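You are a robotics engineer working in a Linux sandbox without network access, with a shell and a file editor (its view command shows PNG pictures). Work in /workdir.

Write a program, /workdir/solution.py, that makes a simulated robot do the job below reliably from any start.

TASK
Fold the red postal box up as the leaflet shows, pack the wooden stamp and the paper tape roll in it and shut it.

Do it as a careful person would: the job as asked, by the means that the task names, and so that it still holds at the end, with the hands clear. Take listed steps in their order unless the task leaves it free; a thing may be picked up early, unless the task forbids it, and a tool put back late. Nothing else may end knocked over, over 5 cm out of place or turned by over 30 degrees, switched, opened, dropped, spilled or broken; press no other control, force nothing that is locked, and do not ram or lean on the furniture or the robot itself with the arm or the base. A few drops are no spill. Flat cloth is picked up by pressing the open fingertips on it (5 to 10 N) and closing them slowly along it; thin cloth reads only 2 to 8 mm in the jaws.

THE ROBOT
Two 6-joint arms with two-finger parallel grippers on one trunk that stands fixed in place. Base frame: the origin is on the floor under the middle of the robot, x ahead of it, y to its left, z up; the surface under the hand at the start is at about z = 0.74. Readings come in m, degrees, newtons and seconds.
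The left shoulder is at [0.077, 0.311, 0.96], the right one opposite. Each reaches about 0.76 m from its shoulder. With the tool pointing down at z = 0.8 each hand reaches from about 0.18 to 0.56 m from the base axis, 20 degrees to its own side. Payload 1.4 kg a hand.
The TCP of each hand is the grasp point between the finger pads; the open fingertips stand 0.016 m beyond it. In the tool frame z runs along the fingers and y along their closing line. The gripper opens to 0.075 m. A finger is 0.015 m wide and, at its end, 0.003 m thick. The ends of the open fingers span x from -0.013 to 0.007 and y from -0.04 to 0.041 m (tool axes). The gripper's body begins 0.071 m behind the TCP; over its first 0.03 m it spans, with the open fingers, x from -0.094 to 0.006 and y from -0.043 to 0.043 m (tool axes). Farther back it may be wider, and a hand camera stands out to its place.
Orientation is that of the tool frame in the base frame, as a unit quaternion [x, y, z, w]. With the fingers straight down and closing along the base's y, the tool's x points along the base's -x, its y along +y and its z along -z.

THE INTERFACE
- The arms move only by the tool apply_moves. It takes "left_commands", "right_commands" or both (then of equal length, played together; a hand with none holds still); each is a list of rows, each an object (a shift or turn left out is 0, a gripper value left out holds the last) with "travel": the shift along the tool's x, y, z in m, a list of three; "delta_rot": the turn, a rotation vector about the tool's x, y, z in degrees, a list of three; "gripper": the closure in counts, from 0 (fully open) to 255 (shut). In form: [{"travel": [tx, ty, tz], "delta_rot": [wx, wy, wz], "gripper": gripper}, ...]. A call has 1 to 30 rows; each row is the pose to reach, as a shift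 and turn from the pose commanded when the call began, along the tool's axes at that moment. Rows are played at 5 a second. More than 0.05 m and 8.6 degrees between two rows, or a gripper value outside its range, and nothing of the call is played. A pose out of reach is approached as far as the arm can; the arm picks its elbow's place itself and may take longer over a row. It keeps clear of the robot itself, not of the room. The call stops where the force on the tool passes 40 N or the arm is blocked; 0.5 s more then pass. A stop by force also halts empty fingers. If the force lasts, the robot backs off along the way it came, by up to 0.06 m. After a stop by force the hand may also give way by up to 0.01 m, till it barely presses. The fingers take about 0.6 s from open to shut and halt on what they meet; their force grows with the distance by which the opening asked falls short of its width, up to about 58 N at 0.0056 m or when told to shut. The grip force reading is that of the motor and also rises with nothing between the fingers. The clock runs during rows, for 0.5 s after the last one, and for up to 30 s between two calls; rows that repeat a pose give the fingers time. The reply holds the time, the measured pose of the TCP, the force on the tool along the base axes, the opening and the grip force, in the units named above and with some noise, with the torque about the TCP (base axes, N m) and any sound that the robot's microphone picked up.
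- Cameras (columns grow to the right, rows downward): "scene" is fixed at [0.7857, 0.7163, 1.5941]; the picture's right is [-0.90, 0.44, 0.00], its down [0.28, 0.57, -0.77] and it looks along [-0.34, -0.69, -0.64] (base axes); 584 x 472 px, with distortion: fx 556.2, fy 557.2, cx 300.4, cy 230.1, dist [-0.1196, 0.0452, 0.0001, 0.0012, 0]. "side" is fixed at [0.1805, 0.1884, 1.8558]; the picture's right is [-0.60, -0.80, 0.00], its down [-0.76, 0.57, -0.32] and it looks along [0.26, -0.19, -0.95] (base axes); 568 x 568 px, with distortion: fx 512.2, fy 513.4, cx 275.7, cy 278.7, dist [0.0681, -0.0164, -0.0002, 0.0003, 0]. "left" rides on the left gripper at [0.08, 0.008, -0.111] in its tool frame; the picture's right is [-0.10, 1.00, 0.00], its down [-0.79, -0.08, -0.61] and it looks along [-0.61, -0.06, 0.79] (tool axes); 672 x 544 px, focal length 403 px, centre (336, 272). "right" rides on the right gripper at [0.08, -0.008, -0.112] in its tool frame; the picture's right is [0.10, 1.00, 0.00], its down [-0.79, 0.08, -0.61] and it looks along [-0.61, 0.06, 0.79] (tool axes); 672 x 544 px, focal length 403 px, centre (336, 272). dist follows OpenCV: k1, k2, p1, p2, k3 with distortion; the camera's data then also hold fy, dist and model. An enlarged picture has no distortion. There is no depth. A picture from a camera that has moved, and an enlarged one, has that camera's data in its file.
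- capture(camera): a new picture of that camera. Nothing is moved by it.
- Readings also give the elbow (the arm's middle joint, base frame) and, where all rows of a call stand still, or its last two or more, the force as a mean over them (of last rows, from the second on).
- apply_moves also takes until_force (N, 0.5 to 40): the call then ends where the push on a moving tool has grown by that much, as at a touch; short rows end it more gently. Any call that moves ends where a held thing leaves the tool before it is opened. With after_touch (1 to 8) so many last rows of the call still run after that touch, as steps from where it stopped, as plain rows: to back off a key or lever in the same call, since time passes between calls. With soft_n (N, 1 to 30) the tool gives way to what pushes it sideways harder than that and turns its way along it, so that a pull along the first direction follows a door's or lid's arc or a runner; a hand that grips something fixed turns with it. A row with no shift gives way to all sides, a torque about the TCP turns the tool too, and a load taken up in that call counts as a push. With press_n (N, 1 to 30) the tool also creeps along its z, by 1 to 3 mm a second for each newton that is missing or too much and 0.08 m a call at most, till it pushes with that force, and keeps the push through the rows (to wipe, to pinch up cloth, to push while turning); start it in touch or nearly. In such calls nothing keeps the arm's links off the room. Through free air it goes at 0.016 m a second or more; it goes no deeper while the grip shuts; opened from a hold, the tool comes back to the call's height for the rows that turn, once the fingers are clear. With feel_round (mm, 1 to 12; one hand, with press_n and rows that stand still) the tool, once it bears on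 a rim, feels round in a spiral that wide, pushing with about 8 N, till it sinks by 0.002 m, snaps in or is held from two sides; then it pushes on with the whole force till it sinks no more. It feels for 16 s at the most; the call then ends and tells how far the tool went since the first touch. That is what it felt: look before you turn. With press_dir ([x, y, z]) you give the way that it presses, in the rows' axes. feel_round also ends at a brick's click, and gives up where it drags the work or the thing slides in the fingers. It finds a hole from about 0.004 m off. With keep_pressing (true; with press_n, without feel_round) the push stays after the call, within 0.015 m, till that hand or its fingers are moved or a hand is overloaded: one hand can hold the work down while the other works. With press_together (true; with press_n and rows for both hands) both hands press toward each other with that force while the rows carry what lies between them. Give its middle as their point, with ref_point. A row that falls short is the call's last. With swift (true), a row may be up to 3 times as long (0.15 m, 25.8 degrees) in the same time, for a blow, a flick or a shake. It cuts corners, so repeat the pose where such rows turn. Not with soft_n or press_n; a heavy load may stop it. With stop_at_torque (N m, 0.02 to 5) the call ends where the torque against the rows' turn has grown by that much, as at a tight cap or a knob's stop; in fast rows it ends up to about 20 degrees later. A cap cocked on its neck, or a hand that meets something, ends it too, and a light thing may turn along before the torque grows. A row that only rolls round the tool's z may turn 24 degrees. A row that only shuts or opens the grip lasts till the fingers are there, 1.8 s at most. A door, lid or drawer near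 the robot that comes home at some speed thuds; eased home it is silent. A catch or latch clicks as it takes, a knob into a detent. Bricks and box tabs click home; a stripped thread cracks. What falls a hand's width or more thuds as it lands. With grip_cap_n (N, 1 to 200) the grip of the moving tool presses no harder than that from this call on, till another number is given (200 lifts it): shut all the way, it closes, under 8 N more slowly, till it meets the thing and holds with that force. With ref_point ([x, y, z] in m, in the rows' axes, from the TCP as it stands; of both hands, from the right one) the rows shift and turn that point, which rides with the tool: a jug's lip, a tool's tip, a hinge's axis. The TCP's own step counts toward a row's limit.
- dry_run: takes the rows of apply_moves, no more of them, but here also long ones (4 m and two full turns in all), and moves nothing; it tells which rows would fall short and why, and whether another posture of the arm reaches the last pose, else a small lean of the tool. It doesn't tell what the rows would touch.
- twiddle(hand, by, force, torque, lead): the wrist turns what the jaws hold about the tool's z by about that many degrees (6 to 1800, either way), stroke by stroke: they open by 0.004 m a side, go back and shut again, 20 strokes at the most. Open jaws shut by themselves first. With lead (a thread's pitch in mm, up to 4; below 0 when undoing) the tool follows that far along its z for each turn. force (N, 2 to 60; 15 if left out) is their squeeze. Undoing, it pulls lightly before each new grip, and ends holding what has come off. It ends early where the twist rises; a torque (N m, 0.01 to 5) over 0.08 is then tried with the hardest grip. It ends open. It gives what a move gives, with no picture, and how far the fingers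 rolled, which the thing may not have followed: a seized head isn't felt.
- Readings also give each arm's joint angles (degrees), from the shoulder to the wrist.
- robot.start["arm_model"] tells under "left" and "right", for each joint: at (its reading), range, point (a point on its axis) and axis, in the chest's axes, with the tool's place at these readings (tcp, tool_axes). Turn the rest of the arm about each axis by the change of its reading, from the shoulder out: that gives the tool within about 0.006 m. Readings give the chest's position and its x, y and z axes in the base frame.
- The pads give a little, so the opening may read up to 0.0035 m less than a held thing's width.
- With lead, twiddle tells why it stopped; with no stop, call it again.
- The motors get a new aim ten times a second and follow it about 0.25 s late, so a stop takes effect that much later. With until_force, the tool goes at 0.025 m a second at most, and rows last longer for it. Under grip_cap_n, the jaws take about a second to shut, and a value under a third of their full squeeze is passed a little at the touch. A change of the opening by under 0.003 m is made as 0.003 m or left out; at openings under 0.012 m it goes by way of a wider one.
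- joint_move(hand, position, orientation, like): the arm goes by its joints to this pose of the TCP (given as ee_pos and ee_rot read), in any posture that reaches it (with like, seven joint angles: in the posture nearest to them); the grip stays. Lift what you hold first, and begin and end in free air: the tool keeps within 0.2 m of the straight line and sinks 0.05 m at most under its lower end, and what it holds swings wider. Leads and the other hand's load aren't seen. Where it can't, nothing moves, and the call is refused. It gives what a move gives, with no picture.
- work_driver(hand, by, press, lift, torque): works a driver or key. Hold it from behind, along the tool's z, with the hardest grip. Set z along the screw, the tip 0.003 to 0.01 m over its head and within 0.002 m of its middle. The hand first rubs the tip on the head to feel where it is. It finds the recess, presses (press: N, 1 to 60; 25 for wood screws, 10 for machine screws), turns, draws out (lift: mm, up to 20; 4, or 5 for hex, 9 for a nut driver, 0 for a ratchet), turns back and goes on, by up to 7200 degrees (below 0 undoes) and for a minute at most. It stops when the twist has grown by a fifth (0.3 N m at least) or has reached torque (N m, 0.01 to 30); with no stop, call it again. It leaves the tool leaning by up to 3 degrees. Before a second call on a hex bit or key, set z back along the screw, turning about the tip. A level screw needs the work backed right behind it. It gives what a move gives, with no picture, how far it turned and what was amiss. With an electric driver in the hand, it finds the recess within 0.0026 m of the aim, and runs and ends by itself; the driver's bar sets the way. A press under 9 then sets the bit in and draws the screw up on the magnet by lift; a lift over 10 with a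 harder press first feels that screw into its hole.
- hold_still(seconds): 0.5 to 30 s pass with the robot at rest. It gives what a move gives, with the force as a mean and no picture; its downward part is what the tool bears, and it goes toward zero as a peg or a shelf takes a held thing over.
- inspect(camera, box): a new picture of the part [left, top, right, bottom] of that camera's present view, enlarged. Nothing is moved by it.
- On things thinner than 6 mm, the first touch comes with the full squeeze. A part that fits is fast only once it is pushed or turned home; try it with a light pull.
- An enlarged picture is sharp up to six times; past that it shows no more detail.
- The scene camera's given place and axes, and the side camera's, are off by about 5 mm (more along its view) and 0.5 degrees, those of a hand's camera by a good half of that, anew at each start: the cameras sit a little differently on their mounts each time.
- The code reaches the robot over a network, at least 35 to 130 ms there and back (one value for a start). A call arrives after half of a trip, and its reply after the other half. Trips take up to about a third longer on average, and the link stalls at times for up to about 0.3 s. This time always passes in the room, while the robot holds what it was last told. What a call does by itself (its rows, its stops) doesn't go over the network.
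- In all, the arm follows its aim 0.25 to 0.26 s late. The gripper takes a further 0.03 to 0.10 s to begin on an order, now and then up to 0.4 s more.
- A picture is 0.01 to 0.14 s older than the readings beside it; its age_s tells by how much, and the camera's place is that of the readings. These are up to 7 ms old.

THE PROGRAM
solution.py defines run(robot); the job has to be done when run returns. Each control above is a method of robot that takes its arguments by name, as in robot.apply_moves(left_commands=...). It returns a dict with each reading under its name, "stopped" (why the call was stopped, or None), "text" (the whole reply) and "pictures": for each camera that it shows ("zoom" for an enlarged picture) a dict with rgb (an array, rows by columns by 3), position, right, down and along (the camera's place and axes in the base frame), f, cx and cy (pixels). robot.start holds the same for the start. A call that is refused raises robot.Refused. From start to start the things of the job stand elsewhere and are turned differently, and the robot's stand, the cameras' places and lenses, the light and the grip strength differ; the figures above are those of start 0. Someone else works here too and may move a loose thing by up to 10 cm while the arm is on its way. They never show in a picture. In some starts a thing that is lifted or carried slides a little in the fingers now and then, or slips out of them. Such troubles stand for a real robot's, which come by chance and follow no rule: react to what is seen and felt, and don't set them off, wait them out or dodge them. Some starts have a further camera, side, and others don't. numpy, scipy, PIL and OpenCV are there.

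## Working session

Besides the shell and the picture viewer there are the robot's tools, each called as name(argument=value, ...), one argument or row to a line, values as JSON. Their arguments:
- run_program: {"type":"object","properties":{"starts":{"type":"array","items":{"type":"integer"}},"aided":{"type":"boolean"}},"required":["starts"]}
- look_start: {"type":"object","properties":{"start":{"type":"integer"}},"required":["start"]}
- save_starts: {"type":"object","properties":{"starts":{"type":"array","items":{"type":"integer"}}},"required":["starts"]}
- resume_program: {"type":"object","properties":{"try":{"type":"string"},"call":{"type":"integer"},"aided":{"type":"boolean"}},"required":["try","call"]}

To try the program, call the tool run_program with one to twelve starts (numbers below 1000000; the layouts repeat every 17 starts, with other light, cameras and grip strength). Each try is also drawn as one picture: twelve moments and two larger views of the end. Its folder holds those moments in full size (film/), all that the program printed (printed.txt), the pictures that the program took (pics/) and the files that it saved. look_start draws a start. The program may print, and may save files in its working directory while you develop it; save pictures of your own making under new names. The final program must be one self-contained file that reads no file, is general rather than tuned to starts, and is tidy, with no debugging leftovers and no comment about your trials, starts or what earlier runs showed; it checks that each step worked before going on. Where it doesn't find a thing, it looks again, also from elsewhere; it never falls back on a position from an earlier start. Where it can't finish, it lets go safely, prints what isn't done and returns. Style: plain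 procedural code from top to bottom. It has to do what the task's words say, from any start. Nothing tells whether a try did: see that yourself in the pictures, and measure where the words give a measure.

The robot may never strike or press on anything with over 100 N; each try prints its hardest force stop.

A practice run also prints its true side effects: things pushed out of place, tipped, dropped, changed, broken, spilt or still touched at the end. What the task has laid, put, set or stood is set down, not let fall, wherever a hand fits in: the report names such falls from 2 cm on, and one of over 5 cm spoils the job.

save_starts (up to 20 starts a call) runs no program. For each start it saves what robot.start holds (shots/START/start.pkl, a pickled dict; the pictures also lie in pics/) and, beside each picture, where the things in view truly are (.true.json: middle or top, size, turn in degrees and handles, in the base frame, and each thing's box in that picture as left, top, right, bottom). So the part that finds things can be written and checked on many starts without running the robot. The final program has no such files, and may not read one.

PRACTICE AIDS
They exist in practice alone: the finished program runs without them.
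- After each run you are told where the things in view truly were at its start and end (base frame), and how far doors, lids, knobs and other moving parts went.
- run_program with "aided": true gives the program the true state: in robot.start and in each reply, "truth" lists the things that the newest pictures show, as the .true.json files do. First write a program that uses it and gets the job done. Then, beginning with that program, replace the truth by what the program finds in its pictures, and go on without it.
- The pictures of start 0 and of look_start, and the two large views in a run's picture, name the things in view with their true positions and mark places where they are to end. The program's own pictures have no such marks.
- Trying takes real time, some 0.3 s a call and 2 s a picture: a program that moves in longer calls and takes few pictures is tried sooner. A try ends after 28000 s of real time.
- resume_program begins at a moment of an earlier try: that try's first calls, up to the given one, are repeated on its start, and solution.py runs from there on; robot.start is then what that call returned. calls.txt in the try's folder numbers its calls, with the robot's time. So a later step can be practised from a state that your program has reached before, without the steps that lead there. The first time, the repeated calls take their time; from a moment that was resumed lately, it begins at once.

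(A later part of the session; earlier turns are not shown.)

```bash
cd /workdir && cat src/c.py | head -520
```

```text
# ---------------------------------------------------------------- Moving the box

def drag(to, down):
    """Slide the flat blank to this place, held by its side edges between fingertips that bear so hard on the table."""
    box, holds = STATE["box"], {}
    for h, s in SIGN.items():
        for x, ahead in itertools.product((35, 10, 55), (0, 12, 24, -10)):
            G = holds[h] = at_box((x, s * 130.6, 0.5), lean(np.hypot(ahead, 14), [ahead, -s * 14]), BACK)
            if all(reaches(h, T, 8) and clears_bench(h, T) for T in (G, raised(G, 50), to @ inv(box) @ G)):
                break

    def wide(out, up):
        return {h: shifted(holds[h], (0, s * out, up)) for h, s in SIGN.items()}

    def squeeze(*forces):
        return {h: [np.array([0, -s * inward, -downward]) for inward, downward in forces] for h, s in SIGN.items()}

    reach_in(wide(9, 50), {h: 0 for h in HANDS})
    move(wide(9, 5), hold=1)
    move(wide(8, 0), step=0.002, hold=4, push=squeeze(*[(0, share * (down + 1)) for share in (0, 0, 0, 0.3, 0.7, 1)]))
    move(holds, step=0.003, hold=8, push=squeeze(*[(inward, down + 1) for inward in (1, 2, 3, 4, 5, 6, 6)], (6, down)))
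    log(tline(), where("left"), where("right"))  #D
    need(lag("left")[1] - lag("right")[1] < 22, "the fingers rode over the card's edge")

    steps = max(steps_between(G, to @ inv(box) @ G, 0.01, 2.5) for G in holds.values())
    path = [inv(box) @ blend(box, to, t) for t in np.linspace(0, 1, steps + 1)[1:]]
    force = {h: forces[0] for h, forces in squeeze((6, down)).items()}
    move({h: [box @ T @ inv(box) @ holds[h] for T in path] for h in HANDS}, hold=3,
         push={h: [T[:3, :3] @ force[h] for T in path] for h in HANDS})
    STATE["box"], holds = to, {h: to @ inv(box) @ holds[h] for h in HANDS}

    extra = {h: np.zeros(3) for h in HANDS}
    for _ in range(3):
        log(tline(), where("left"), where("right"))  #D
        behind = {h: np.array([lag(h)[0], (lag("left")[1] + lag("right")[1]) / 2, 0]) for h in HANDS}
        if np.abs(list(behind.values())).max() < 4:
            break
        extra = {h: np.clip(extra[h] + 0.12 * behind[h], -6, 6) for h in HANDS}
        move(holds, push={h: force[h] + extra[h] for h in HANDS}, hold=3)
    holds = {h: shifted(holds[h], lag(h) * [-1, 0, 0]) for h in HANDS}
    move(holds, push=squeeze((4, 0), (2, 0), (0, 0)), hold=2)
    move({h: [wide(8, 4)[h], wide(12, 50)[h]] for h in HANDS})


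def take_sides(x, pitch):
    """Pinch the two upright sides at this place along them; returns the hands' poses."""
    holds, p = {}, np.radians(pitch)
    for h, s in SIGN.items():
        as_if_flat = tool([x / 1000, s * 0.102, HALF], (np.sin(p), -s * np.cos(p), 0), BACK)
        holds[h] = STATE["box"] @ panel_poses({h + " side": 88})[h + " side"] @ as_if_flat
    reach_in({h: raised(holds[h], 55) for h in HANDS}, {h: 40 for h in HANDS})
    move(holds, hold=2)
    move(holds, grips={h: 255 for h in HANDS}, hold=4)
    log(tline(), where("left"), where("right"))  #D
    need(min(map(opening, HANDS)) > 0.4, "the sides are not in the jaws")
    return holds


def leave_sides():
    holds = {h: goal(h) for h in HANDS}
    move(holds, grips={h: counts(30) for h in HANDS}, hold=3)
    move({h: raised(holds[h], 55) for h in HANDS})


def carry(to):
    """Slide the box to this place by its sides."""
    holds = take_sides(10, 8)
    move({h: to @ inv(STATE["box"]) @ holds[h] for h in HANDS}, step=0.012, degrees=3, hold=3)
    STATE["box"] = to
    log(tline(), where("left"), where("right"))  #D
    leave_sides()


# ---------------------------------------------------------------- Folding

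def tipped(holds, angles, hinge, slide):
    """The hands' paths as the box is tipped through these angles about an edge of its floor, which slides by so many mm."""
    origin, box = np.array([hinge / 1000, 0, HALF]), STATE["box"]
    tips = [twist(np.array([along / 1000, 0, 0, 0, np.sign(hinge) * np.radians(a), 0]), origin)
            for a, along in zip(angles, slide * np.asarray(angles) ** 2)]
    return {h: [box @ T @ inv(box) @ holds[h] for T in tips] for h in HANDS}


def tip_front():
    """Crease the front wall by tipping the box onto it, so that its edge afterwards stands off the table."""
    holds, slide = take_sides(36, -5), 52 / 68 ** 2
    for first, last in ((0, 30), (30, 68)):
        move(tipped(holds, np.linspace(first, last, 7)[1:], -69.2, slide), push={h: [0, 0, -2.5] for h in HANDS}, hold=3)
        log(tline(), where("left"), where("right"))  #D
    move(tipped(holds, np.linspace(68, 0, 12), -69.2, slide), hold=2)
    leave_sides()


def tip_back():
    """Crease the back wall in the same way, as far as the wrists allow."""
    holds, slide = take_sides(42, 42), -75 / 72 ** 2
    for most in (72, 69, 66, 63, 60):
        if all(reaches(h, path[0], 2.5) for h, path in tipped(holds, [most], 69.2, slide).items()):
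            break
    move(tipped(holds, np.linspace(0, most, 13)[1:], 69.2, slide), push={h: [0, 0, -2] for h in HANDS}, hold=12 + 2 * (72 - most))
    log(most, tline(), where("left"), where("right"))  #D
    move(tipped(holds, np.linspace(most, 0, 12), 69.2, slide), hold=2)
    leave_sides()


def fold_side(h):
    """Lift a side by pushing on its edge, get a finger under it and fold it well past upright."""
    o, s = OTHER[h], SIGN[h]
    rest, inward, gap = STATE["angles"][h + " side"], [0, -s, 0], 42
    holder = at_box((0, -s * 20, 2), lean(27, [0, s]), BACK)

    def finger(y, z, tilt):
        return pad_at((0, s * y, z), lean(tilt, inward), BACK, inward, gap)

    def under(a, out=0):
        tilt = np.interp(a, [60, 100, 140], [30, 25, 27])
        r, deep = np.interp(a, [60, 90], [46.8, 32]), np.interp(a, [15, 30, 60, 90], [8, 12, 12, 0])
        c, t = np.radians(a), np.radians(tilt)
        return finger(out + 81.6 + r * np.cos(c) + 1.4 * np.sin(c) - deep * np.sin(t),
                      1.4 + r * np.sin(c) - 1.4 * np.cos(c) - deep * np.cos(t), tilt)

    def force(a):
        c, along = np.radians(a), np.interp(a, [15, 30, 60], [4, 2.5, 0])
        across = np.interp(a, [15, 30, 90, 135, 150], [2.5, 4.5, 5, 5, 14])
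        return [0, -s * (along * np.cos(c) + across * np.sin(c)), across * np.cos(c) - along * np.sin(c)]

    first = max(15, rest - 4)
    start = finger(137, 6, 7) if rest < 11 else under(first, 15)
    reach_in({o: raised(holder, 75), h: raised(start, 64)}, {o: 0, h: gap})
    move({o: raised(holder, 8), h: start}, hold=1)
    if rest < 11:
        move({o: holder, h: finger(136, 0, 7)}, step=0.003, hold=5,
             push={o: ramp([0, 0, -22], wait=3), h: ramp([0, 0, -6], wait=3)})
        move({o: holder, h: finger(128, 0, 7)}, step=0.002, hold=4,
             push={o: ramp([0, s * 7, -22], [0, 0, -22], wait=4), h: ramp([0, -s * 15, -6], [0, 0, -6], wait=4)})
        log(where(o), where(h))  #D
        edge = [finger(81.6 + 46.8 * np.cos(a), 46.8 * np.sin(a), 7) for a in np.radians([10, 20, 30, 40, 48, 54, 54, 54])]
        forces = [[0, -s * f, up] for f, up in ((15, 3), (15, 3), (14, 2), (12, 1), (9, 1), (7, 1), (5, 0), (3, 0), (0, 0))]
        move({h: edge + [finger(135, 42, 12)]}, step=0.03, push={h: forces}, hold=1)
        log(tline(), where(h))  #D
        move({o: holder, h: [finger(144, 16, 30), finger(138, 5, 30)]}, step=0.015, push={o: [0, 0, -22]}, hold=1)
    else:
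        pin(o, holder, [0, 0, -22])
    move({o: holder, h: under(first)}, step=0.004, hold=2,
         push={o: ramp([0, s * 3, -22], [0, 0, -22], wait=3), h: ramp([0, -s * 4, 0.5], wait=3, n=3)})
    log(tline(), where(h))  #D
    angles = np.linspace(first, 150, int((150 - first) / 5) + 1)
    move({h: [under(a) for a in angles]}, push={h: [force(a) for a in angles]}, step=0.03, degrees=8)
    call("hold_still", seconds=14)
    log(tline(), where(h))  #D
    move({h: [under(a) for a in range(140, 74, -13)] + [finger(115, 75, 20)]}, step=0.03, degrees=8)
    unpin(o)


def fold_ear(h, end):
    """Sweep a front or back ear in, far past square, while the other hand pins the floor."""
    o, s = OTHER[h], SIGN[h]
    name, is_front = f"{h} {end} ear", end == "front"
    if is_front:
        holder = at_box((54, -s * 25, 2), lean(27, [-10, s * 25]), -heading(s * 5))
    else:
        holder = at_box((-25, -s * 33, 2), lean(18, [0, s]), -heading(-s * 5))

    def behind(a, clear=0):
        angles = {h + " side": 88 if is_front else 89, name: a}
        ahead = np.array([(1 if is_front else -1) * np.sin(np.radians(a)), -s * np.cos(np.radians(a)), 0])
        if is_front:
            T = at_box(spot(name, angles, (-108, s * np.interp(a, [20, 90], [93, 112]))), lean(22, ahead), -heading(s * 52))
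        else:
            T = at_box(spot(name, angles, (104, s * 108)), lean(14, [0.6, -s]), -heading(s * 10))
        return shifted(touching(name, angles, T), -clear * ahead)

    before, over, last = (12, 55, 80) if is_front else (10, 45, 78)
    first = STATE["angles"][name] - before
    reach_in({o: raised(holder, 75), h: raised(behind(first, 14), over)}, {o: 0, h: 0})
    move({o: raised(holder, 8), h: behind(first, 10)}, hold=1)
    pin(o, holder, [0, 0, -18])
    move({h: [behind(a) for a in np.arange(160, first, -7)[::-1]]}, hold=12)
    log(tline(), where(h))  #D
    move({h: [behind(a) for a in range(140, 79, -12)] + [behind(last, 3), raised(behind(last, 3), 40)]})
    unpin(o)


def follow(h, rows, chunk=3):
    """Push along rows of (pose, force, gap), a few at a time, harder where the tool trails, and go with the box if it creeps."""
    extra = np.zeros(3)
    for i in range(0, len(rows), chunk):
        poses, forces, gaps = zip(*rows[i:i + chunk])
        move({h: [crept(OTHER[h]) @ T for T in poses]}, step=0.05, degrees=12,
             push={h: np.array(forces) + extra}, grips={h: [counts(gap) for gap in gaps]})
        extra = np.clip(extra + 0.12 * lag(h), -3, 3)
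        log(tline(), where(h), extra.round(1), on_card(h))  #D


def roll_over(h):
    """Raise the front wall, roll the inner wall over the ears and down, and press its tabs into the slots."""
    o, s = OTHER[h], SIGN[h]
    front, top, inner = (STATE["angles"][name] for name in ("front", "top", "inner"))
    holder = at_box((42, -s * 36, 2), lean(20, [0, s]), -heading(s * 10))

    def contact(a, b, c):
        """Fingertip place and tilt behind the inner wall's edge, with the three creases at these angles."""
        slope = a + b + c
        tilt = np.interp(slope, [30, 60, 90, 185, 215], [0, 15, 20, 14, 0])
        inward = np.radians(max(slope, 99 - tilt))
        edge = spot("inner", dict(front=a, top=b, inner=c), (-170, s * 42, 0))
        return edge + 14 * np.array([np.cos(inward), 0, -np.sin(inward)]) + [np.interp(slope, [130, 180], [-2.2, 0]), 0, 1.5], tilt

    def jaws(p, tilt, gap):
        R = turn([0, -1, 0], tilt) @ frame(lean(14, [0, -s]), [0, s, 0])
        return pad_at(p, R[:, 2], R[:, 0], BACK, gap)

    def row(a, b, c, force, gap):
        return jaws(*contact(a, b, c), gap), force, gap

    def across(slope):
        return np.array([np.sin(np.radians(slope)), 0, np.cos(np.radians(slope))])

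    def span(b, c):
        return contact(90, b, c)[0][0] + 72

    wide = 70 if top > 35 else 0
    start = shifted(jaws(*contact(front, top, inner), wide), -9 * across(max(90, front + top + inner)))
    reach_in({o: raised(holder, 75), h: raised(start, 55)}, {o: 0, h: wide})
    move({o: raised(holder, 8), h: start}, hold=1)
    pin(o, holder, [0, 0, -22])

    # One finger leads the inner wall over; its mate comes down outside the front wall, and the two close on both walls.
    if wide:
        states = np.linspace([front, top + 3, inner + 3, wide], [90, 86, 60, span(86, 60)], 12)
        follow(h, [row(a, b, c, 4.5 * across(a + b + c - 22), gap) for a, b, c, gap in states])
        inner = 52
    else:
        follow(h, [row(a, top + 4, inner + 3, 3 * across(a + (top + inner) / 2), 0) for a in np.linspace(front, 90, 10)], 5)
        inner = max(inner, 10)
        follow(h, [row(90, b, inner, 5 * across(90 + b + inner) + [0.8, 0, 0], gap)
                   for b, gap in zip(np.linspace(top + 12, 86, 9), np.linspace(12, 100, 9).clip(0, 72))])
        follow(h, [row(90, 88, inner + 2, 6 * across(180 + inner) + [f, 0, 0], gap)
                   for f, gap in zip((1, 1, 2, 3, 4), np.linspace(66, span(88, inner) + 1, 5))], 5)
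    follow(h, [row(90, 90, c, [3.5, 0, -1 - 7.5 * np.cos(np.radians(c))], span(90, c))
               for c in np.arange(76, inner + 4, -7)[::-1]])
    for _ in range(3):
        move({h: crept(o) @ jaws((-41.5, s * 42, 11), 0, 29)}, step=0.004, grips={h: counts(29)}, push={h: [3, 0, -3]}, hold=4)
        log(tline(), where(h), on_card(h))  #D
        bite = crept(o) @ jaws((-61, s * 42, 11), 0, 9.5)
        move({h: bite}, step=0.004, grips={h: 255}, push={h: [3.5, 0, 0]}, hold=7)
        log(tline(), where(h), on_card(h))  #D
        if opening(h) < 11.5:
            break
    if not 7 < opening(h) < 11.5:
        move({h: [shifted(bite, (-10, 0, 10)), shifted(bite, (-10, 0, 80))]}, grips={h: 0})
        unpin(o)
        raise Failed("the inner wall is not in the jaws")

    # With the walls held lightly, the other hand presses on their top till both tabs have clicked.
    move({h: bite}, push={h: [1, 0, 0]}, grips={h: 255}, hold=3, grip_cap_n=10)
    presser = crept(o) @ at_box((-64, -s * 62, 50), lean(27, [-8, s * 26]), -heading(-s * 10))
    unpin(o)
    move({o: [shifted(presser, (60, -s * 25, 30)), raised(presser, 25), raised(presser, 7)]}, hold=1)
    pin(o, presser, [0, 0, -12])
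    for force in (18, 23, 28):
        move({o: presser}, push={o: [0, 0, -force]}, hold=5)
        log(force, tline(), STATE["heard"], where(o))  #D
        if STATE["heard"].count("click") > 1:
            break
    move({h: goal(h)}, grips={h: counts(28)}, hold=4, grip_cap_n=200)
    move({h: [raised(goal(h), 10), backed(raised(goal(h), 10), 70)]}, grips={h: counts(40)})
    unpin(o, 40)


def steer(h, name, finger_at, tangent, a, top, force, usual):
    """Push a panel round its crease, aiming only a little ahead of where the finger has got to; returns angle and force."""
    extra = np.zeros(3)
    box, STATE["pinned"] = STATE["box"], tip_of(hand(OTHER[h]))
    trail = []  #D
    for _ in range(22):
        aim = a + np.interp(top - a, [25, 45], [8, 16])
        push = force * tangent((a + aim) / 2)
        move({h: [finger_at((a + aim) / 2), finger_at(aim)]}, push={h: push + extra}, step=0.05, degrees=12)
        STATE["box"] = crept(OTHER[h]) @ box
        last, a = a, max(a - 10, bent_to(name, hand(h, push)))
        if STATE.get("offline"): a = aim  #D
        behind, along = lag(h, push), tangent(a)
        force = np.clip(force + 0.2 * behind @ along, 1, usual + (1 if a > last + 7 else 5))
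        extra = np.clip(extra + 0.15 * (behind - along * (behind @ along)), -3, 3)
        trail.append(f"{a:.0f}/{force:.1f}:" + f"{true_angles().get(name, 0):.0f}")  #D
        if a > top:
            break
    log(*trail, where(h), tline(), STATE["box"][:2, 3] - box[:2, 3])  #D
    return a, force


def fold_lid_panel(h, name):
    """Fold the flap or a wing: the other hand presses the lid down over this hand's finger, which then swings the panel over."""
    o, s = OTHER[h], SIGN[h]
    is_flap, rise, rest = name == "flap", STATE["angles"]["back"], STATE["angles"][name]
    top, first, low, last = (112 if rest > 40 else 100, 44, 9, 46) if is_flap else (156, 32, 15, 116)
    first, usual = max(first, rest - 14), 7 if is_flap else 5.5
    stiff = np.interp(rest, [10, 50], [1, 0])  # a panel that was folded before gives way at first

    def holder(back):
        p = spot("lid", dict(back=back), (198 if is_flap else 185, -s * 22, 2.8))
        return at_box(p - [0, 0, 0.8], lean(27, [0.65, s]), -heading(-s * (50 if is_flap else -5)))

    def finger_at(a):
        if is_flap:
            edge = np.interp(a, [40, 90], [274, 281]), s * np.interp(a, [40, 90, 130], [62.7, 60.6, 55]), 0
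            R = frame(lean(np.interp(a, [0, 90, 150], [52, 50, 40]), [0.35, -s]), BACK)
        else:
            edge = 185, s * np.interp(a, [95, 125], [116, 112]), 0
            R = frame(lean(np.interp(a, [20, 60, 100, 140], [48, 34, 27, 29]), [0.3, -s]), BACK)
        deep = np.interp(a, [40, 70, 120, 160], [22, 20, 13, 10] if is_flap else [21, 17, 14, 10])
        centre = spot(name, {name: a}, edge) - R @ [6.5, np.sign(R[2, 1]) * (2.2 + deep / 6), 16 - deep]
        T = STATE["box"] @ pose(centre / 1000, R)
        return touching(name, {name: a}, T) if a > 100 else T

    def tangent(a):
        c = np.radians(a)
        return np.array([-np.sin(c), 0, np.cos(c)] if is_flap else [0, -s * np.sin(c), np.cos(c)])

    wedge = raised(finger_at(first), max(0, 3.5 - 1000 * skin(finger_at(first))[:, 2].min()))
    aside = shifted(wedge, (0, s * 35, 4))
    reach_in({o: raised(holder(rise), 45), h: shifted(aside, (0, s * 30, 60))}, {o: 0, h: 0})
    move({o: [raised(holder(rise), 5)] + [holder(b) for b in np.linspace(rise, low, 5)], h: aside}, hold=1)
    move({h: wedge}, step=0.01, hold=2)
    log(tline(), where(o), where(h))  #D
    light = {o: [0, s * 2.5 * stiff, -3], h: stiff * np.array([0, -s * 2.5, 2])}
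    firm = {o: [3 if is_flap else 1, s * 2, -20], h: stiff * (4 * tangent(first) + [0, -s * 2, 0])}
    move({o: holder(0), h: wedge}, step=0.008, hold=3, push={o: light[o], h: ramp(light[h])})
    move({o: holder(0), h: wedge}, hold=4, push={k: ramp(firm[k], light[k]) for k in HANDS})
    log(tline(), where(o), where(h))  #D
    a, force = steer(h, name, finger_at, tangent, first, top, max(1, stiff * usual), usual)
    move({h: finger_at(min(a, top + 8))}, push={h: 0.75 * force * tangent(a)})
    call("hold_still", seconds=np.interp(a, [112, 124], [4, 0.5]) if is_flap else 8)
    log(tline(), where(h))  #D
    clear = backed(finger_at(last), 50) if is_flap else shifted(finger_at(last), (0, s * 12, 55))
    move({h: [finger_at(a) for a in range(top - 10, last, -14)] + [finger_at(last)] * (not is_flap) + [clear]})
    move({o: goal(o)}, push={o: [0, 0, 0]}, hold=1)
    move({o: [holder(b) for b in np.linspace(0, rise + 8, 6)] + [raised(holder(rise + 8), 50)]})


def shut(h):
    """One finger hooks the lid and lays it over; its mate then tucks the flap in, with the other hand as a stop behind the box."""
    o, s = OTHER[h], SIGN[h]
    back, flap = STATE["angles"]["back"], STATE["angles"]["flap"]
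    rise = back + STATE["angles"]["lid"]
    is_creased = rise - back > 20
    upright = max(rise + 1, min(155, rise + 1.3 * (90 - back))) if is_creased else 100
    holder = at_box((-66, -s * 66, 50), lean(27, [0.25, s]), heading(s * 145))

    def creases(a):
        """How the back wall and the lid share the lid's whole angle."""
        wall = np.interp(a, [rise, upright], [back, 90])
        return dict(back=wall, lid=a - wall)

    def on_lid(a, x=208):
        return spot("lid", creases(a), (x, s * 28, 0))

    def fork(p, tilt, aside, gap):
        R = turn([0, -1, 0], tilt) @ frame(lean(aside, [0, -s]), [0, s, 0])
        return pad_at(p - 6.5 * R[:, 0], R[:, 2], R[:, 0], BACK, gap)

    def hook(a):
        tilt, aside = np.interp(a, [25, 60, 100, 155], [2, -3, -6, 2]), np.interp(a, [60, 120, 155], [46, 36, 33])
        if a >= 96:
            return fork(on_lid(a, np.interp(a, [96, 155], [221, 208])), tilt, aside, 74)
        edge = spot("lid", creases(a), (245, s * np.interp(a, [25, 96], [22, 40]), 0))
        return fork(edge + np.interp(a, [25, 60], [16, 24]) * np.array([np.sin(np.radians(tilt)), -s * 0.5, -1]), tilt, aside, 74)

    def tuck(states, force):
        """Hold lid and flap between the fingers through these pairs of their angles."""
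        spans = [on_lid(a) - spot("flap", dict(creases(a), flap=f), (269, s * 28, 0)) for a, f in states]
        poses = [fork(on_lid(a), np.degrees(np.arctan2(d[2], d[0])), 33, np.linalg.norm(d)) for (a, _), d in zip(states, spans)]
        move({h: poses}, grips={h: [counts(np.linalg.norm(d)) for d in spans]}, push={h: force}, hold=2)
        log(force, tline(), where(h), lag(h, force).round(1))  #D

    if is_creased:
        # This lid would bend too soon and jam its wings on the ears, so shut fingers first push near its crease.
        marks = [(rise, 138, 0), (upright, 138, 0), (156, 232, 0), (156, 208, 74)]
        angles, along, gaps = np.vstack([np.linspace(a, b, 9) for a, b in zip(marks, marks[1:])]).T
        path = [fork(on_lid(a, x), np.interp(a, [90, 156], [-8, 2]), 33, gap) for a, x, gap in zip(angles, along, gaps)]
        start = shifted(path[0], (22, 0, 0))
    else:
        angles = np.arange(156, rise, -4)[::-1]
        path, gaps = [hook(a) for a in angles], [74]
        start = shifted(hook(rise), (12 + max(0, 39 * np.cos(np.radians(rise + flap))), 0, 0))
    reach_in({o: raised(holder, 50), h: raised(start, 75)}, {o: 0, h: gaps[0]})
    move({o: raised(holder, 6), h: start}, hold=1)
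    pin(o, holder, [1, 0, -12])
    log(tline(), where(o), where(h))  #D
    move({h: path}, step=0.03, grips={h: [counts(gap) for gap in gaps]}, hold=2,
         push={h: [[-1.5 * np.sin(c), 0, 1.5 * np.cos(c)] for c in np.radians(angles)]})
    log(tline(), where(h), where(o))  #D
    need(np.linalg.norm(lag(h)) < 16, "the lid did not come over")

    unpin(o, 30)
    R = turn([0, 1, 0], 8) @ frame(lean(42, [0, s]), [0, -s, 0])
    stop = at_box((86, s * 36, 5), R[:, 2], R[:, 0])
    way_round = [shifted(stop, d) for d in ((18, -s * 200, 60), (18, -s * 60, 15), (12, 0, 10), (0, 0, 5))]
    move({o: [shifted(goal(o), (0, -s * 90, 10))] + way_round}, step=0.03)
    pin(o, stop, [0, 0, -12])
    log(tline(), where(h), where(o))  #D

    tuck([(157, f) for f in np.linspace(min(flap, 70) - 14, 78, 5)], [1.5, 0, -1.5])
    tuck([(157, f) for f in np.linspace(78, 104, 4)], [3, 0, -1.5])
    tuck(np.linspace((157, 104), (167, 99), 5), [3, 0, -3])
    for down in (4.5, 6, 7.5):
        if lag(h)[2] > -0.5:
            break
        tuck([(167, 99)], [3, 0, -down])

    # The finger on the flap comes away, and the one on the lid presses it home.
    gaps = np.linspace(42, 47, 6)
    move({h: [fork(on_lid(167), tilt, 33, gap) for tilt, gap in zip(np.linspace(20, -8, 6), gaps)]}, degrees=8, hold=1,
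         grips={h: [counts(gap) for gap in gaps]}, push={h: ramp([0.5, 0, -3], [2, 0, -3], 6)})
    log(tline(), where(h), where(o))  #D
    move({h: [fork(on_lid(a), -8, 33, 47) for a in np.linspace(168, 181, 8)]}, push={h: ramp([0, 0, -10], [0, 0, -3], 8)}, hold=4)
    log(tline(), where(h), where(o))  #D
    call("hold_still", seconds=5)
    unpin(h, 150)
    unpin(o, 100)


def press_lid(h):
    """Press home a lid whose flap is already in."""
    now, home = (at_box(spot("lid", angles, (222, SIGN[h] * 8, 0)), lean(20, [0, -SIGN[h]]), BACK)
                 for angles in (STATE["angles"], dict(back=90, lid=90)))
    reach_in({h: raised(now, 35)}, {h: 0})
    move({h: raised(now, 4)})
    move({h: home}, step=0.003, push={h: ramp([0, 0, -11], n=10)}, hold=14)
    log(tline(), where(h))  #D
    unpin(h)


# ---------------------------------------------------------------- Moving the stamp and the tape

def grasp(h, name, to):
    """Tool poses to take this thing where it lies and to set it down at another place, and its width in the jaws."""
    at, yaw = STATE["things"][name]
    card, out = cKDTree(folded_edges(STATE["angles"])[1]), outward(h, at)

    def upon(p, ahead, tilt):
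        return tool(p + [0, 0, 0.005] + (0.01 * np.tan(np.radians(tilt)) - 0.003) * ahead, lean(tilt, ahead), -ahead)

    options = []
    for turned, tilt in itertools.product(range(0, 360, 90 if name == "stamp" else 15), (0, 12, 24, 36)):
        ahead, width = heading(yaw + turned), 44 if name == "tape" else 54 if turned % 180 else 42
        if ahead @ out > -0.2:
            take = upon(at, ahead, tilt)
            tight = max(0, 8 - 1000 * card.query(skin(take, 75))[0].min())
            cost = tilt + 0.15 * np.degrees(np.arccos(min(ahead @ out, 1))) + 0.5 * width + 8 * tight
            options.append((cost, take, upon(to, outward(h, to), tilt), width))
    for _, take, put, width in sorted(options, key=lambda option: option[0]):
        if all(reaches(h, T) for T in (take, raised(take, 70), put, raised(put, 70))):
            return take, put, width
    raise Failed(f"the {name} is out of reach")


def shift_thing(name, to, over):
    """Take the stamp or the tape, carry it so many mm high and set it down at this place."""
    things = STATE["things"]
    h = "left" if things[name][0][1] > STATE["box"][1, 3] else "right"
    take, put, width = grasp(h, name, to)
    stand_off({**park_poses(), h: raised(take, 85)})
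    for height in (70, 30, 30):
        was = things.pop(name)[0]
        note_things(h, 0.65)
        need(name in things, f"the {name} is not under the hand")
        take, put, width = grasp(h, name, to)
        if np.linalg.norm(things[name][0] - was) > 0.012 or (height > 30 and goal(h)[:3, 0] @ take[:3, 0] < 0.9):
            move({h: [raised(goal(h), max(1, 70 + 1000 * (take - goal(h))[2, 3])), raised(take, 70)]}, hold=1)
        elif height == 30:
            break
        move({h: raised(take, 30)}, hold=1)
    move({h: take}, hold=2)
    grip(h, 0, 20)
    log(width, where(h), STATE["readings"][h + "_grip_force"])  #D
    del things[name]
    need(abs(opening(h) - width) < 7, f"the {name} is not in the jaws")

    STATE["holding"] = True
    up, across = raised(take, over), raised(put, over)
    has_room = over < 20 or tip_of(take)[1] * SIGN[h] > 0.17
    move({h: [raised(take, 12), blend(up, across, 0.2), across] if has_room else [up, across]}, hold=1)
    need(abs(opening(h) - width) < 7, f"the {name} has slipped")
    move({h: [raised(put, 8), put]}, step=0.012, hold=1)
    move({h: put}, push={h: [0, 0, -2.5]}, hold=2)
    STATE["holding"] = False
    log(where(h))  #D
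    grip(h, min(75, width + 16), 200)
    move({h: raised(put, 80)}, hold=1)
    note_things(h, 0.6)
```

```bash
cd /workdir && cat src/d.py; cat src/dbg.py
```

```text
# ---------------------------------------------------------------- Doing a step and checking it

FRONT_X, LID_X = 0.384, 0.333  # where the box stands while its front and its lid are folded
PACKED_AT = {"stamp": (0.005, 0.032, 0.003), "tape": (0.005, -0.034, 0.003)}


def look(hoped={}):
    """See from both hands where the box stands and how its creases are folded; if that is unclear, look from elsewhere."""
    for poses in (look_poses(), look_poses(0.355, 1.01), look_poses(0.305, 1.01)):
        stand_off(poses)
        views = [make_view(picture(h), camera(h) @ STATE["trim"][h]) for h in HANDS]
        box, angles, fit = track(views, STATE["box"], STATE["angles"], hoped)
        if fit < 0.62:
            log("low fit", fit)  #D
            box, angles, fit = track(views, search_widely(views, STATE["box"], angles), STATE["angles"], hoped)
        if fit < 0.62:
            box, angles, fit = track(views, box, angles, {name: a for name, a in angles.items() if LOCKED.get(name) != a})
        log_look(views, box, angles, fit, hoped)  #D
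        if fit > 0.55:
            STATE.update(box=box, angles=angles)
            return
    raise Failed("the box cannot be made out")


def attempt(step, *args):
    """Do a step, and get clear if it goes wrong."""
    STATE["heard"] = ""
    log("DO", step.__name__, *[a for a in args if isinstance(a, str)])  #D
    try:
        step(*args)
    except Failed as why:
        print(f"{step.__name__}: {why}"[:120])
        log("FAILED", why)  #D
        let_go()


def off_by(x):
    """How far the box is from standing straight ahead at this distance; 1 is near enough for any step."""
    D = inv(place(x, 0)) @ STATE["box"]
    return max(np.abs(D[:2, 3]).max() / 0.007, abs(yaw_of(D)) / 2.5)


def bring_to(x):
    for within in (1, 2.5, 2.5):
        if off_by(x) > within:
            attempt(carry, place(x, 0))
            look()
    need(off_by(x) < 4, "the box could not be moved to its place")


def fold(name, least, x, step, *args, hoped):
    """Repeat a step, with the box at this distance, till the named crease stays folded far enough."""
    for _ in range(3):
        if STATE["angles"][name] < least:
            if x:
                bring_to(x)
            attempt(step, *args)
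            look(hoped)
    need(STATE["angles"][name] >= least - 5, f"the {name} panel is not folded")


def find_blank(count):
    """Find the flat blank, first with the fixed cameras, else with the hands' too, and calibrate both arms on it."""
    for poses in (None, look_poses(), look_poses(0.355, 1.01)):
        stand_off(poses or park_poses())
        shots = [(pic, camera_pose(pic)) for pic in map(picture, STATE["fixed"])]
        STATE["box"], score = blank_in(shots + [(picture(h), camera(h)) for h in poses or ()])
        log("blank", score, STATE["box"][:2, 3], yaw_of(STATE["box"]))  #D
        if poses:
            stand_off(park_poses())
        if score > 0.4 and survey(count):
            regauge()  #D
            return
    raise Failed("the flat box was not found")


def seek(name):
    """Where the stamp or the tape lies; looked for from one place after another, unless it is known."""
    for x, y in ((0.32, 0.24), (0.42, 0.3), (0.25, 0.4), (0.34, 0.13), (0.38, 0.45), (0.45, 0.15)):
        if name not in STATE["things"]:
            stand_off({h: tool([x, s * y, 0.97], lean(max(0, x - 0.34) * 150, [1, 0]), BACK) for h, s in SIGN.items()})
            for h in HANDS:
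                note_things(h, 0.6)
    need(name in STATE["things"], f"the {name} was not found")
    return STATE["things"][name][0]


def clear_way(to):
    """Put the stamp and the tape aside if the blank, or a hand, would meet them on the way to this place."""
    def room(p):
        pts = np.array([apply(inv(blend(STATE["box"], to, t)), p)[:2] for t in np.linspace(0, 1, 6)])
        return 0 if on_blank(pts).any() else cKDTree(RIM[:, 1:3]).query(pts)[0].min()

    for name, wanted in (("stamp", 0.064), ("tape", 0.052)):
        for _ in range(3):
            at = seek(name)
            if room(at) < wanted:
                s = 1 if at[1] > STATE["box"][1, 3] else -1
                spots = [np.array([x, s * y, TABLE]) for x in (0.33, 0.37, 0.41) for y in np.arange(0.22, 0.47, 0.02)]
                attempt(shift_thing, name, min(spots, key=lambda p: np.linalg.norm(p - at) + (room(p) < wanted + 0.015)), 14)
        need(room(seek(name)) >= wanted, f"the {name} lies in the way")


def is_packed(name):
    return np.all(np.abs(apply(inv(STATE["box"]), seek(name))[:2]) < [0.04, 0.055])


# ---------------------------------------------------------------- The job

def lay_out():
    """Bring the flat blank to where both hands work best, and calibrate there."""
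    find_blank(4)
    nearest = apply(STATE["box"], np.insert(RIM[:, 1:3], 2, 0, 1))[:, 0].min()
    STATE["shut_x"] = np.clip(nearest + 0.078, 0.335, 0.352)  # the table reaches at least as near as the blank lay
    for down in (2, 3, 4):
        clear_way(place(FRONT_X, 0))
        if off_by(FRONT_X) > 1.5:
            attempt(drag, place(FRONT_X, 0), down)
        find_blank(8)
        if off_by(FRONT_X) < 2:
            break
    need(off_by(FRONT_X) < 4, "the flat box could not be brought in front")
    stand_off(look_poses())
    for h in HANDS:
        pic, expected = picture(h), inv(camera(h)) @ STATE["box"]
        seen, misfit = fit_flat(pic, expected, (10, 6, 4, 4), (0.002, 0.006))
        if misfit < 0.6:
            STATE["trim"][h] = expected @ inv(seen)
        log("trim", misfit, STATE["trim"][h][:3, 3] * 1000, np.degrees(rotvec(STATE["trim"][h][:3, :3])))  #D


def make_sides():
    for h in ("right", "left"):
        fold(h + " side", 81, None, fold_side, h, hoped={h + " side": 86, h + " front ear": -15, h + " back ear": -15})


def make_front():
    for h in ("right", "left"):
        fold(h + " front ear", 75, FRONT_X, fold_ear, h, "front", hoped={h + " front ear": 86})
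    fold("front", 22, FRONT_X, tip_front, hoped=dict(front=30))
    fold("front", 85, FRONT_X, roll_over, "right", hoped=dict(front=89, top=90, inner=90))


def make_back():
    for h in ("right", "left"):
        fold(h + " back ear", 75, LID_X, fold_ear, h, "back", hoped={h + " back ear": 85})
    fold("back", 20, LID_X, tip_back, hoped=dict(back=28))


def make_lid():
    fold("flap", 56, LID_X, fold_lid_panel, "right", "flap", hoped=dict(flap=63, back=27))
    for h in ("right", "left"):
        fold(h + " wing", 83, LID_X, fold_lid_panel, h, h + " wing", hoped={h + " wing": 88, "back": 25})


def pack():
    bring_to(STATE["shut_x"])
    for _ in range(4):
        for name, p in PACKED_AT.items():
            if not is_packed(name):
                attempt(shift_thing, name, apply(STATE["box"], p), 56)
    for name in PACKED_AT:
        need(is_packed(name), f"the {name} is not in the box")
        log("packed", name, apply(inv(STATE["box"]), seek(name)), STATE["things"][name][1])  #D
    look()


def lid_angle():
    return STATE["angles"]["back"] + STATE["angles"]["lid"]


def close_lid():
    for _ in range(3):
        if lid_angle() < 160:
            need(STATE["angles"]["flap"] > 50 and off_by(STATE["shut_x"]) < 5, "the flap could not be tucked in")
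            attempt(shut, "left")
            look(dict(back=88, lid=94, flap=85))
        elif lid_angle() < 175:
            attempt(press_lid, "left")
            look(dict(back=88, lid=94))
    need(lid_angle() >= 175, "the lid is not shut")


def begin(robot):
    load_arms(robot.start)
    pictures = robot.start["pictures"]
    STATE.update(robot=robot, readings=robot.start, heard="", holding=False, adrift=False, sights=[], places=[], things={},
                 box=place(0, 0), angles={name: 0.0 for name in NAMES[1:]}, fixed=[name for name in pictures if name not in HANDS])
    STATE.update(command={h: read_pose(h) for h in HANDS}, aim={h: joints(h) for h in HANDS}, way={h: np.zeros(6) for h in HANDS},
                 cal={h: np.zeros(len(CAL_SIGMA)) for h in HANDS}, trim={h: np.eye(4) for h in HANDS},
                 mount={h: inv(read_pose(h)) @ camera_pose(pictures[h]) for h in HANDS})


def run(robot):
    todo = [(lay_out, "laying out the flat box"),
            (make_sides, "folding up the sides"),
            (make_front, "folding and locking the front wall"),
            (make_back, "folding the back ears and wall"),
            (make_lid, "folding the flap and the wings"),
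            (pack, "packing the stamp and the tape"),
            (close_lid, "shutting the lid")]
    todo = resumed(robot, todo) or begin(robot) or todo  #D
    begin(robot)  #F
    try:
        while todo:
            log("STEP", todo[0][0].__name__)  #D
            todo[0][0]()
            todo.pop(0)
        print("The box is folded, packed and shut.")
    except (Failed, robot.Refused) as why:
        print(f"Stopped: {why}. Not done:", "; ".join(what for _, what in todo))
        log("GAVE UP", why)  #D
    try:
        if todo:
            let_go()
        stand_off(park_poses())
    except (Failed, robot.Refused) as why:
        print(f"The hands could not be parked: {why}")
    snap()  #D


# ---- development only
import pickle, os, glob
np.set_printoptions(suppress=True)
S = STATE
_f = []
RESUME = None

def log(*a):
    if S.get("offline"): return
    if not _f: _f.append(open('log.txt', 'a'))
    s = ' '.join(np.array2string(x, precision=4, suppress_small=True, max_line_width=200) if isinstance(x, np.ndarray) else (f'{x:.4g}' if isinstance(x, float) else str(x)) for x in a)
    _f[0].write(f"[{S.get('n',0)}] " + s + '\n'); _f[0].flush()

def truth():
    return {t['name'].replace('red postal box ', ''): t for t in S.get('truth', [])}

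def tline():
    out = []
    for n, t in truth().items():
        if 'now' in t:
            if abs(t['now'] - S.setdefault('told', {}).get(n, 0)) > 1.5:
                S['told'][n] = t['now']; out.append(f"{n.replace('left ','L').replace('right ','R').replace(' ','')}={t['now']:.0f}")
        elif n == 'red postal box':
            b = f"box={t['centre'][0]:.3f},{t['centre'][1]:.3f},{t['yaw']+90:.0f},t{t['tilt']}"
            if S.get('toldbox') != b: out.insert(0, b)
            S['toldbox'] = b
    return ' '.join(out)

def snap():
    if S.get("offline"): return
    os.makedirs('st', exist_ok=True)
    d = {k: v for k, v in S.items() if k != 'robot'}
    d['readings'] = {k: v for k, v in S['readings'].items() if k != 'pictures'}
    pickle.dump(dict(S=d, ARM=ARM), open(f"st/{S.get('n', 0)}.pkl", 'wb'))

_call = call
def call(name, **kw):
    snap()
    S['n'] = S.get('n', 0) + 1
    r = _call(name, **kw)
    S['truth'] = r.get('truth', [])
    for t in S['truth']:
        if 'now' in t: S.setdefault('now', {})[t['name'].replace('red postal box ', '')] = t['now']
    if r.get('stopped'): log('STOPPED', r['stopped'][:110])
    for k in r:
        if not (k.startswith(('left_', 'right_', 'chest')) or 'joints allow' in k or 'times;' in k or k.startswith(('stops so far', 'stopped')) or k in ('text', 'clock', 'truth', 'pictures', 'taken')): log('KEY', k[:40], str(r[k])[:110])
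    return r

def resumed(robot, todo):
    if not RESUME: return None
    run_no, first = RESUME
    k = re.search(r'start(\d+)', os.getcwd()).group(1)
    for d in sorted(glob.glob(f'/workdir/runs/*_start{k}'))[::-1]:
        if int(d.split('/')[-1][:3]) not in run_no or os.path.samefile(d, '.'): continue
        ns = [l.split()[0] for l in open(d + '/calls.txt') if abs(float(l.split()[1]) - robot.start['clock']) < 0.06 and os.path.exists(f'{d}/st/{l.split()[0]}.pkl')]
        if ns: break
    st = pickle.load(open(f'{d}/st/{ns[-1]}.pkl', 'rb'))
    S.update(st['S'], robot=robot); ARM.update(st['ARM'])
    if 'left_ee_pos' in robot.start: S['readings'] = robot.start
    if first not in [f.__name__ for f, _ in todo]: return [(globals()[first], first)]
    return todo[[f.__name__ for f, _ in todo].index(first):]

def true_box():
    t = truth()["red postal box"]
    return S.get("gauge", np.eye(4)) @ pose([*t["centre"][:2], TABLE], turn([0, 0, 1], t["yaw"] + 90))

TRUE_NAME = {n: {"front": "front wall", "top": "wall top", "inner": "inner wall", "back": "back wall", "flap": "lid flap"}.get(n, n.replace("wing", "lid wing")) for n in NAMES[1:]}

def true_angles():
    th = S.get("now", {})
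    return {n: th[t] for n, t in TRUE_NAME.items() if t in th}

def where(h):
    if S.get("offline"): return ""
    T = inv(S["box"]) @ hand(h)
    return f"{h[0]} tip {(tip_of(T) * 1000).round(1)} lag {-lag(h).round(1)} F {(np.array(S['readings'][h + '_contact_force']) @ S['box'][:3, :3]).round(1)} op {opening(h):.1f}"

def on_card(h):
    if S.get("offline") or "red postal box" not in truth(): return ""
    pts = apply(inv(true_box() @ panel_poses(true_angles())["inner"]) @ hand(h), [[0, k * opening(h) / 2000, 0.016] for k in (1, -1)])
    p = pts[np.argmin(np.abs(pts[:, 2]))] * 1000
    return f"r={-p[0] - 123.8:.0f} n={p[2]:.1f}"

def regauge():
    if "red postal box" in truth():
        S["gauge"] = np.eye(4); S["gauge"] = S["box"] @ inv(true_box())

def log_look(views, box, angles, fit, hoped):
    t = f"LOOK fit {fit:.2f} box {box[0, 3]:.3f},{box[1, 3]:.3f},{yaw_of(box):.1f} " + " ".join(f"{n}={angles[n]:.0f}" for n in hoped) + f" t={S['readings']['clock']:.0f}"
    d = dict(est=(box, angles), prior=(S["box"], S["angles"]), hoped=hoped, pics={h: v["pic"] for h, v in zip(HANDS, views)}, cams={h: inv(v["to_cam"]) for h, v in zip(HANDS, views)})
    if "red postal box" in truth():
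        D = inv(true_box()) @ box; A = true_angles()
        t += f" ERR {D[0, 3] * 1000:.1f},{D[1, 3] * 1000:.1f},{yaw_of(D):.1f} " + " ".join(f"{n}:{A[n]:.0f}({angles[n] - A[n]:+.0f})" for n in A if abs(angles[n] - A[n]) > 3.5)
        d.update(box=true_box(), angles=A)
    log(t)
    pickle.dump(d, open(f"see_{S['n']:03d}.pkl", "wb"))
```

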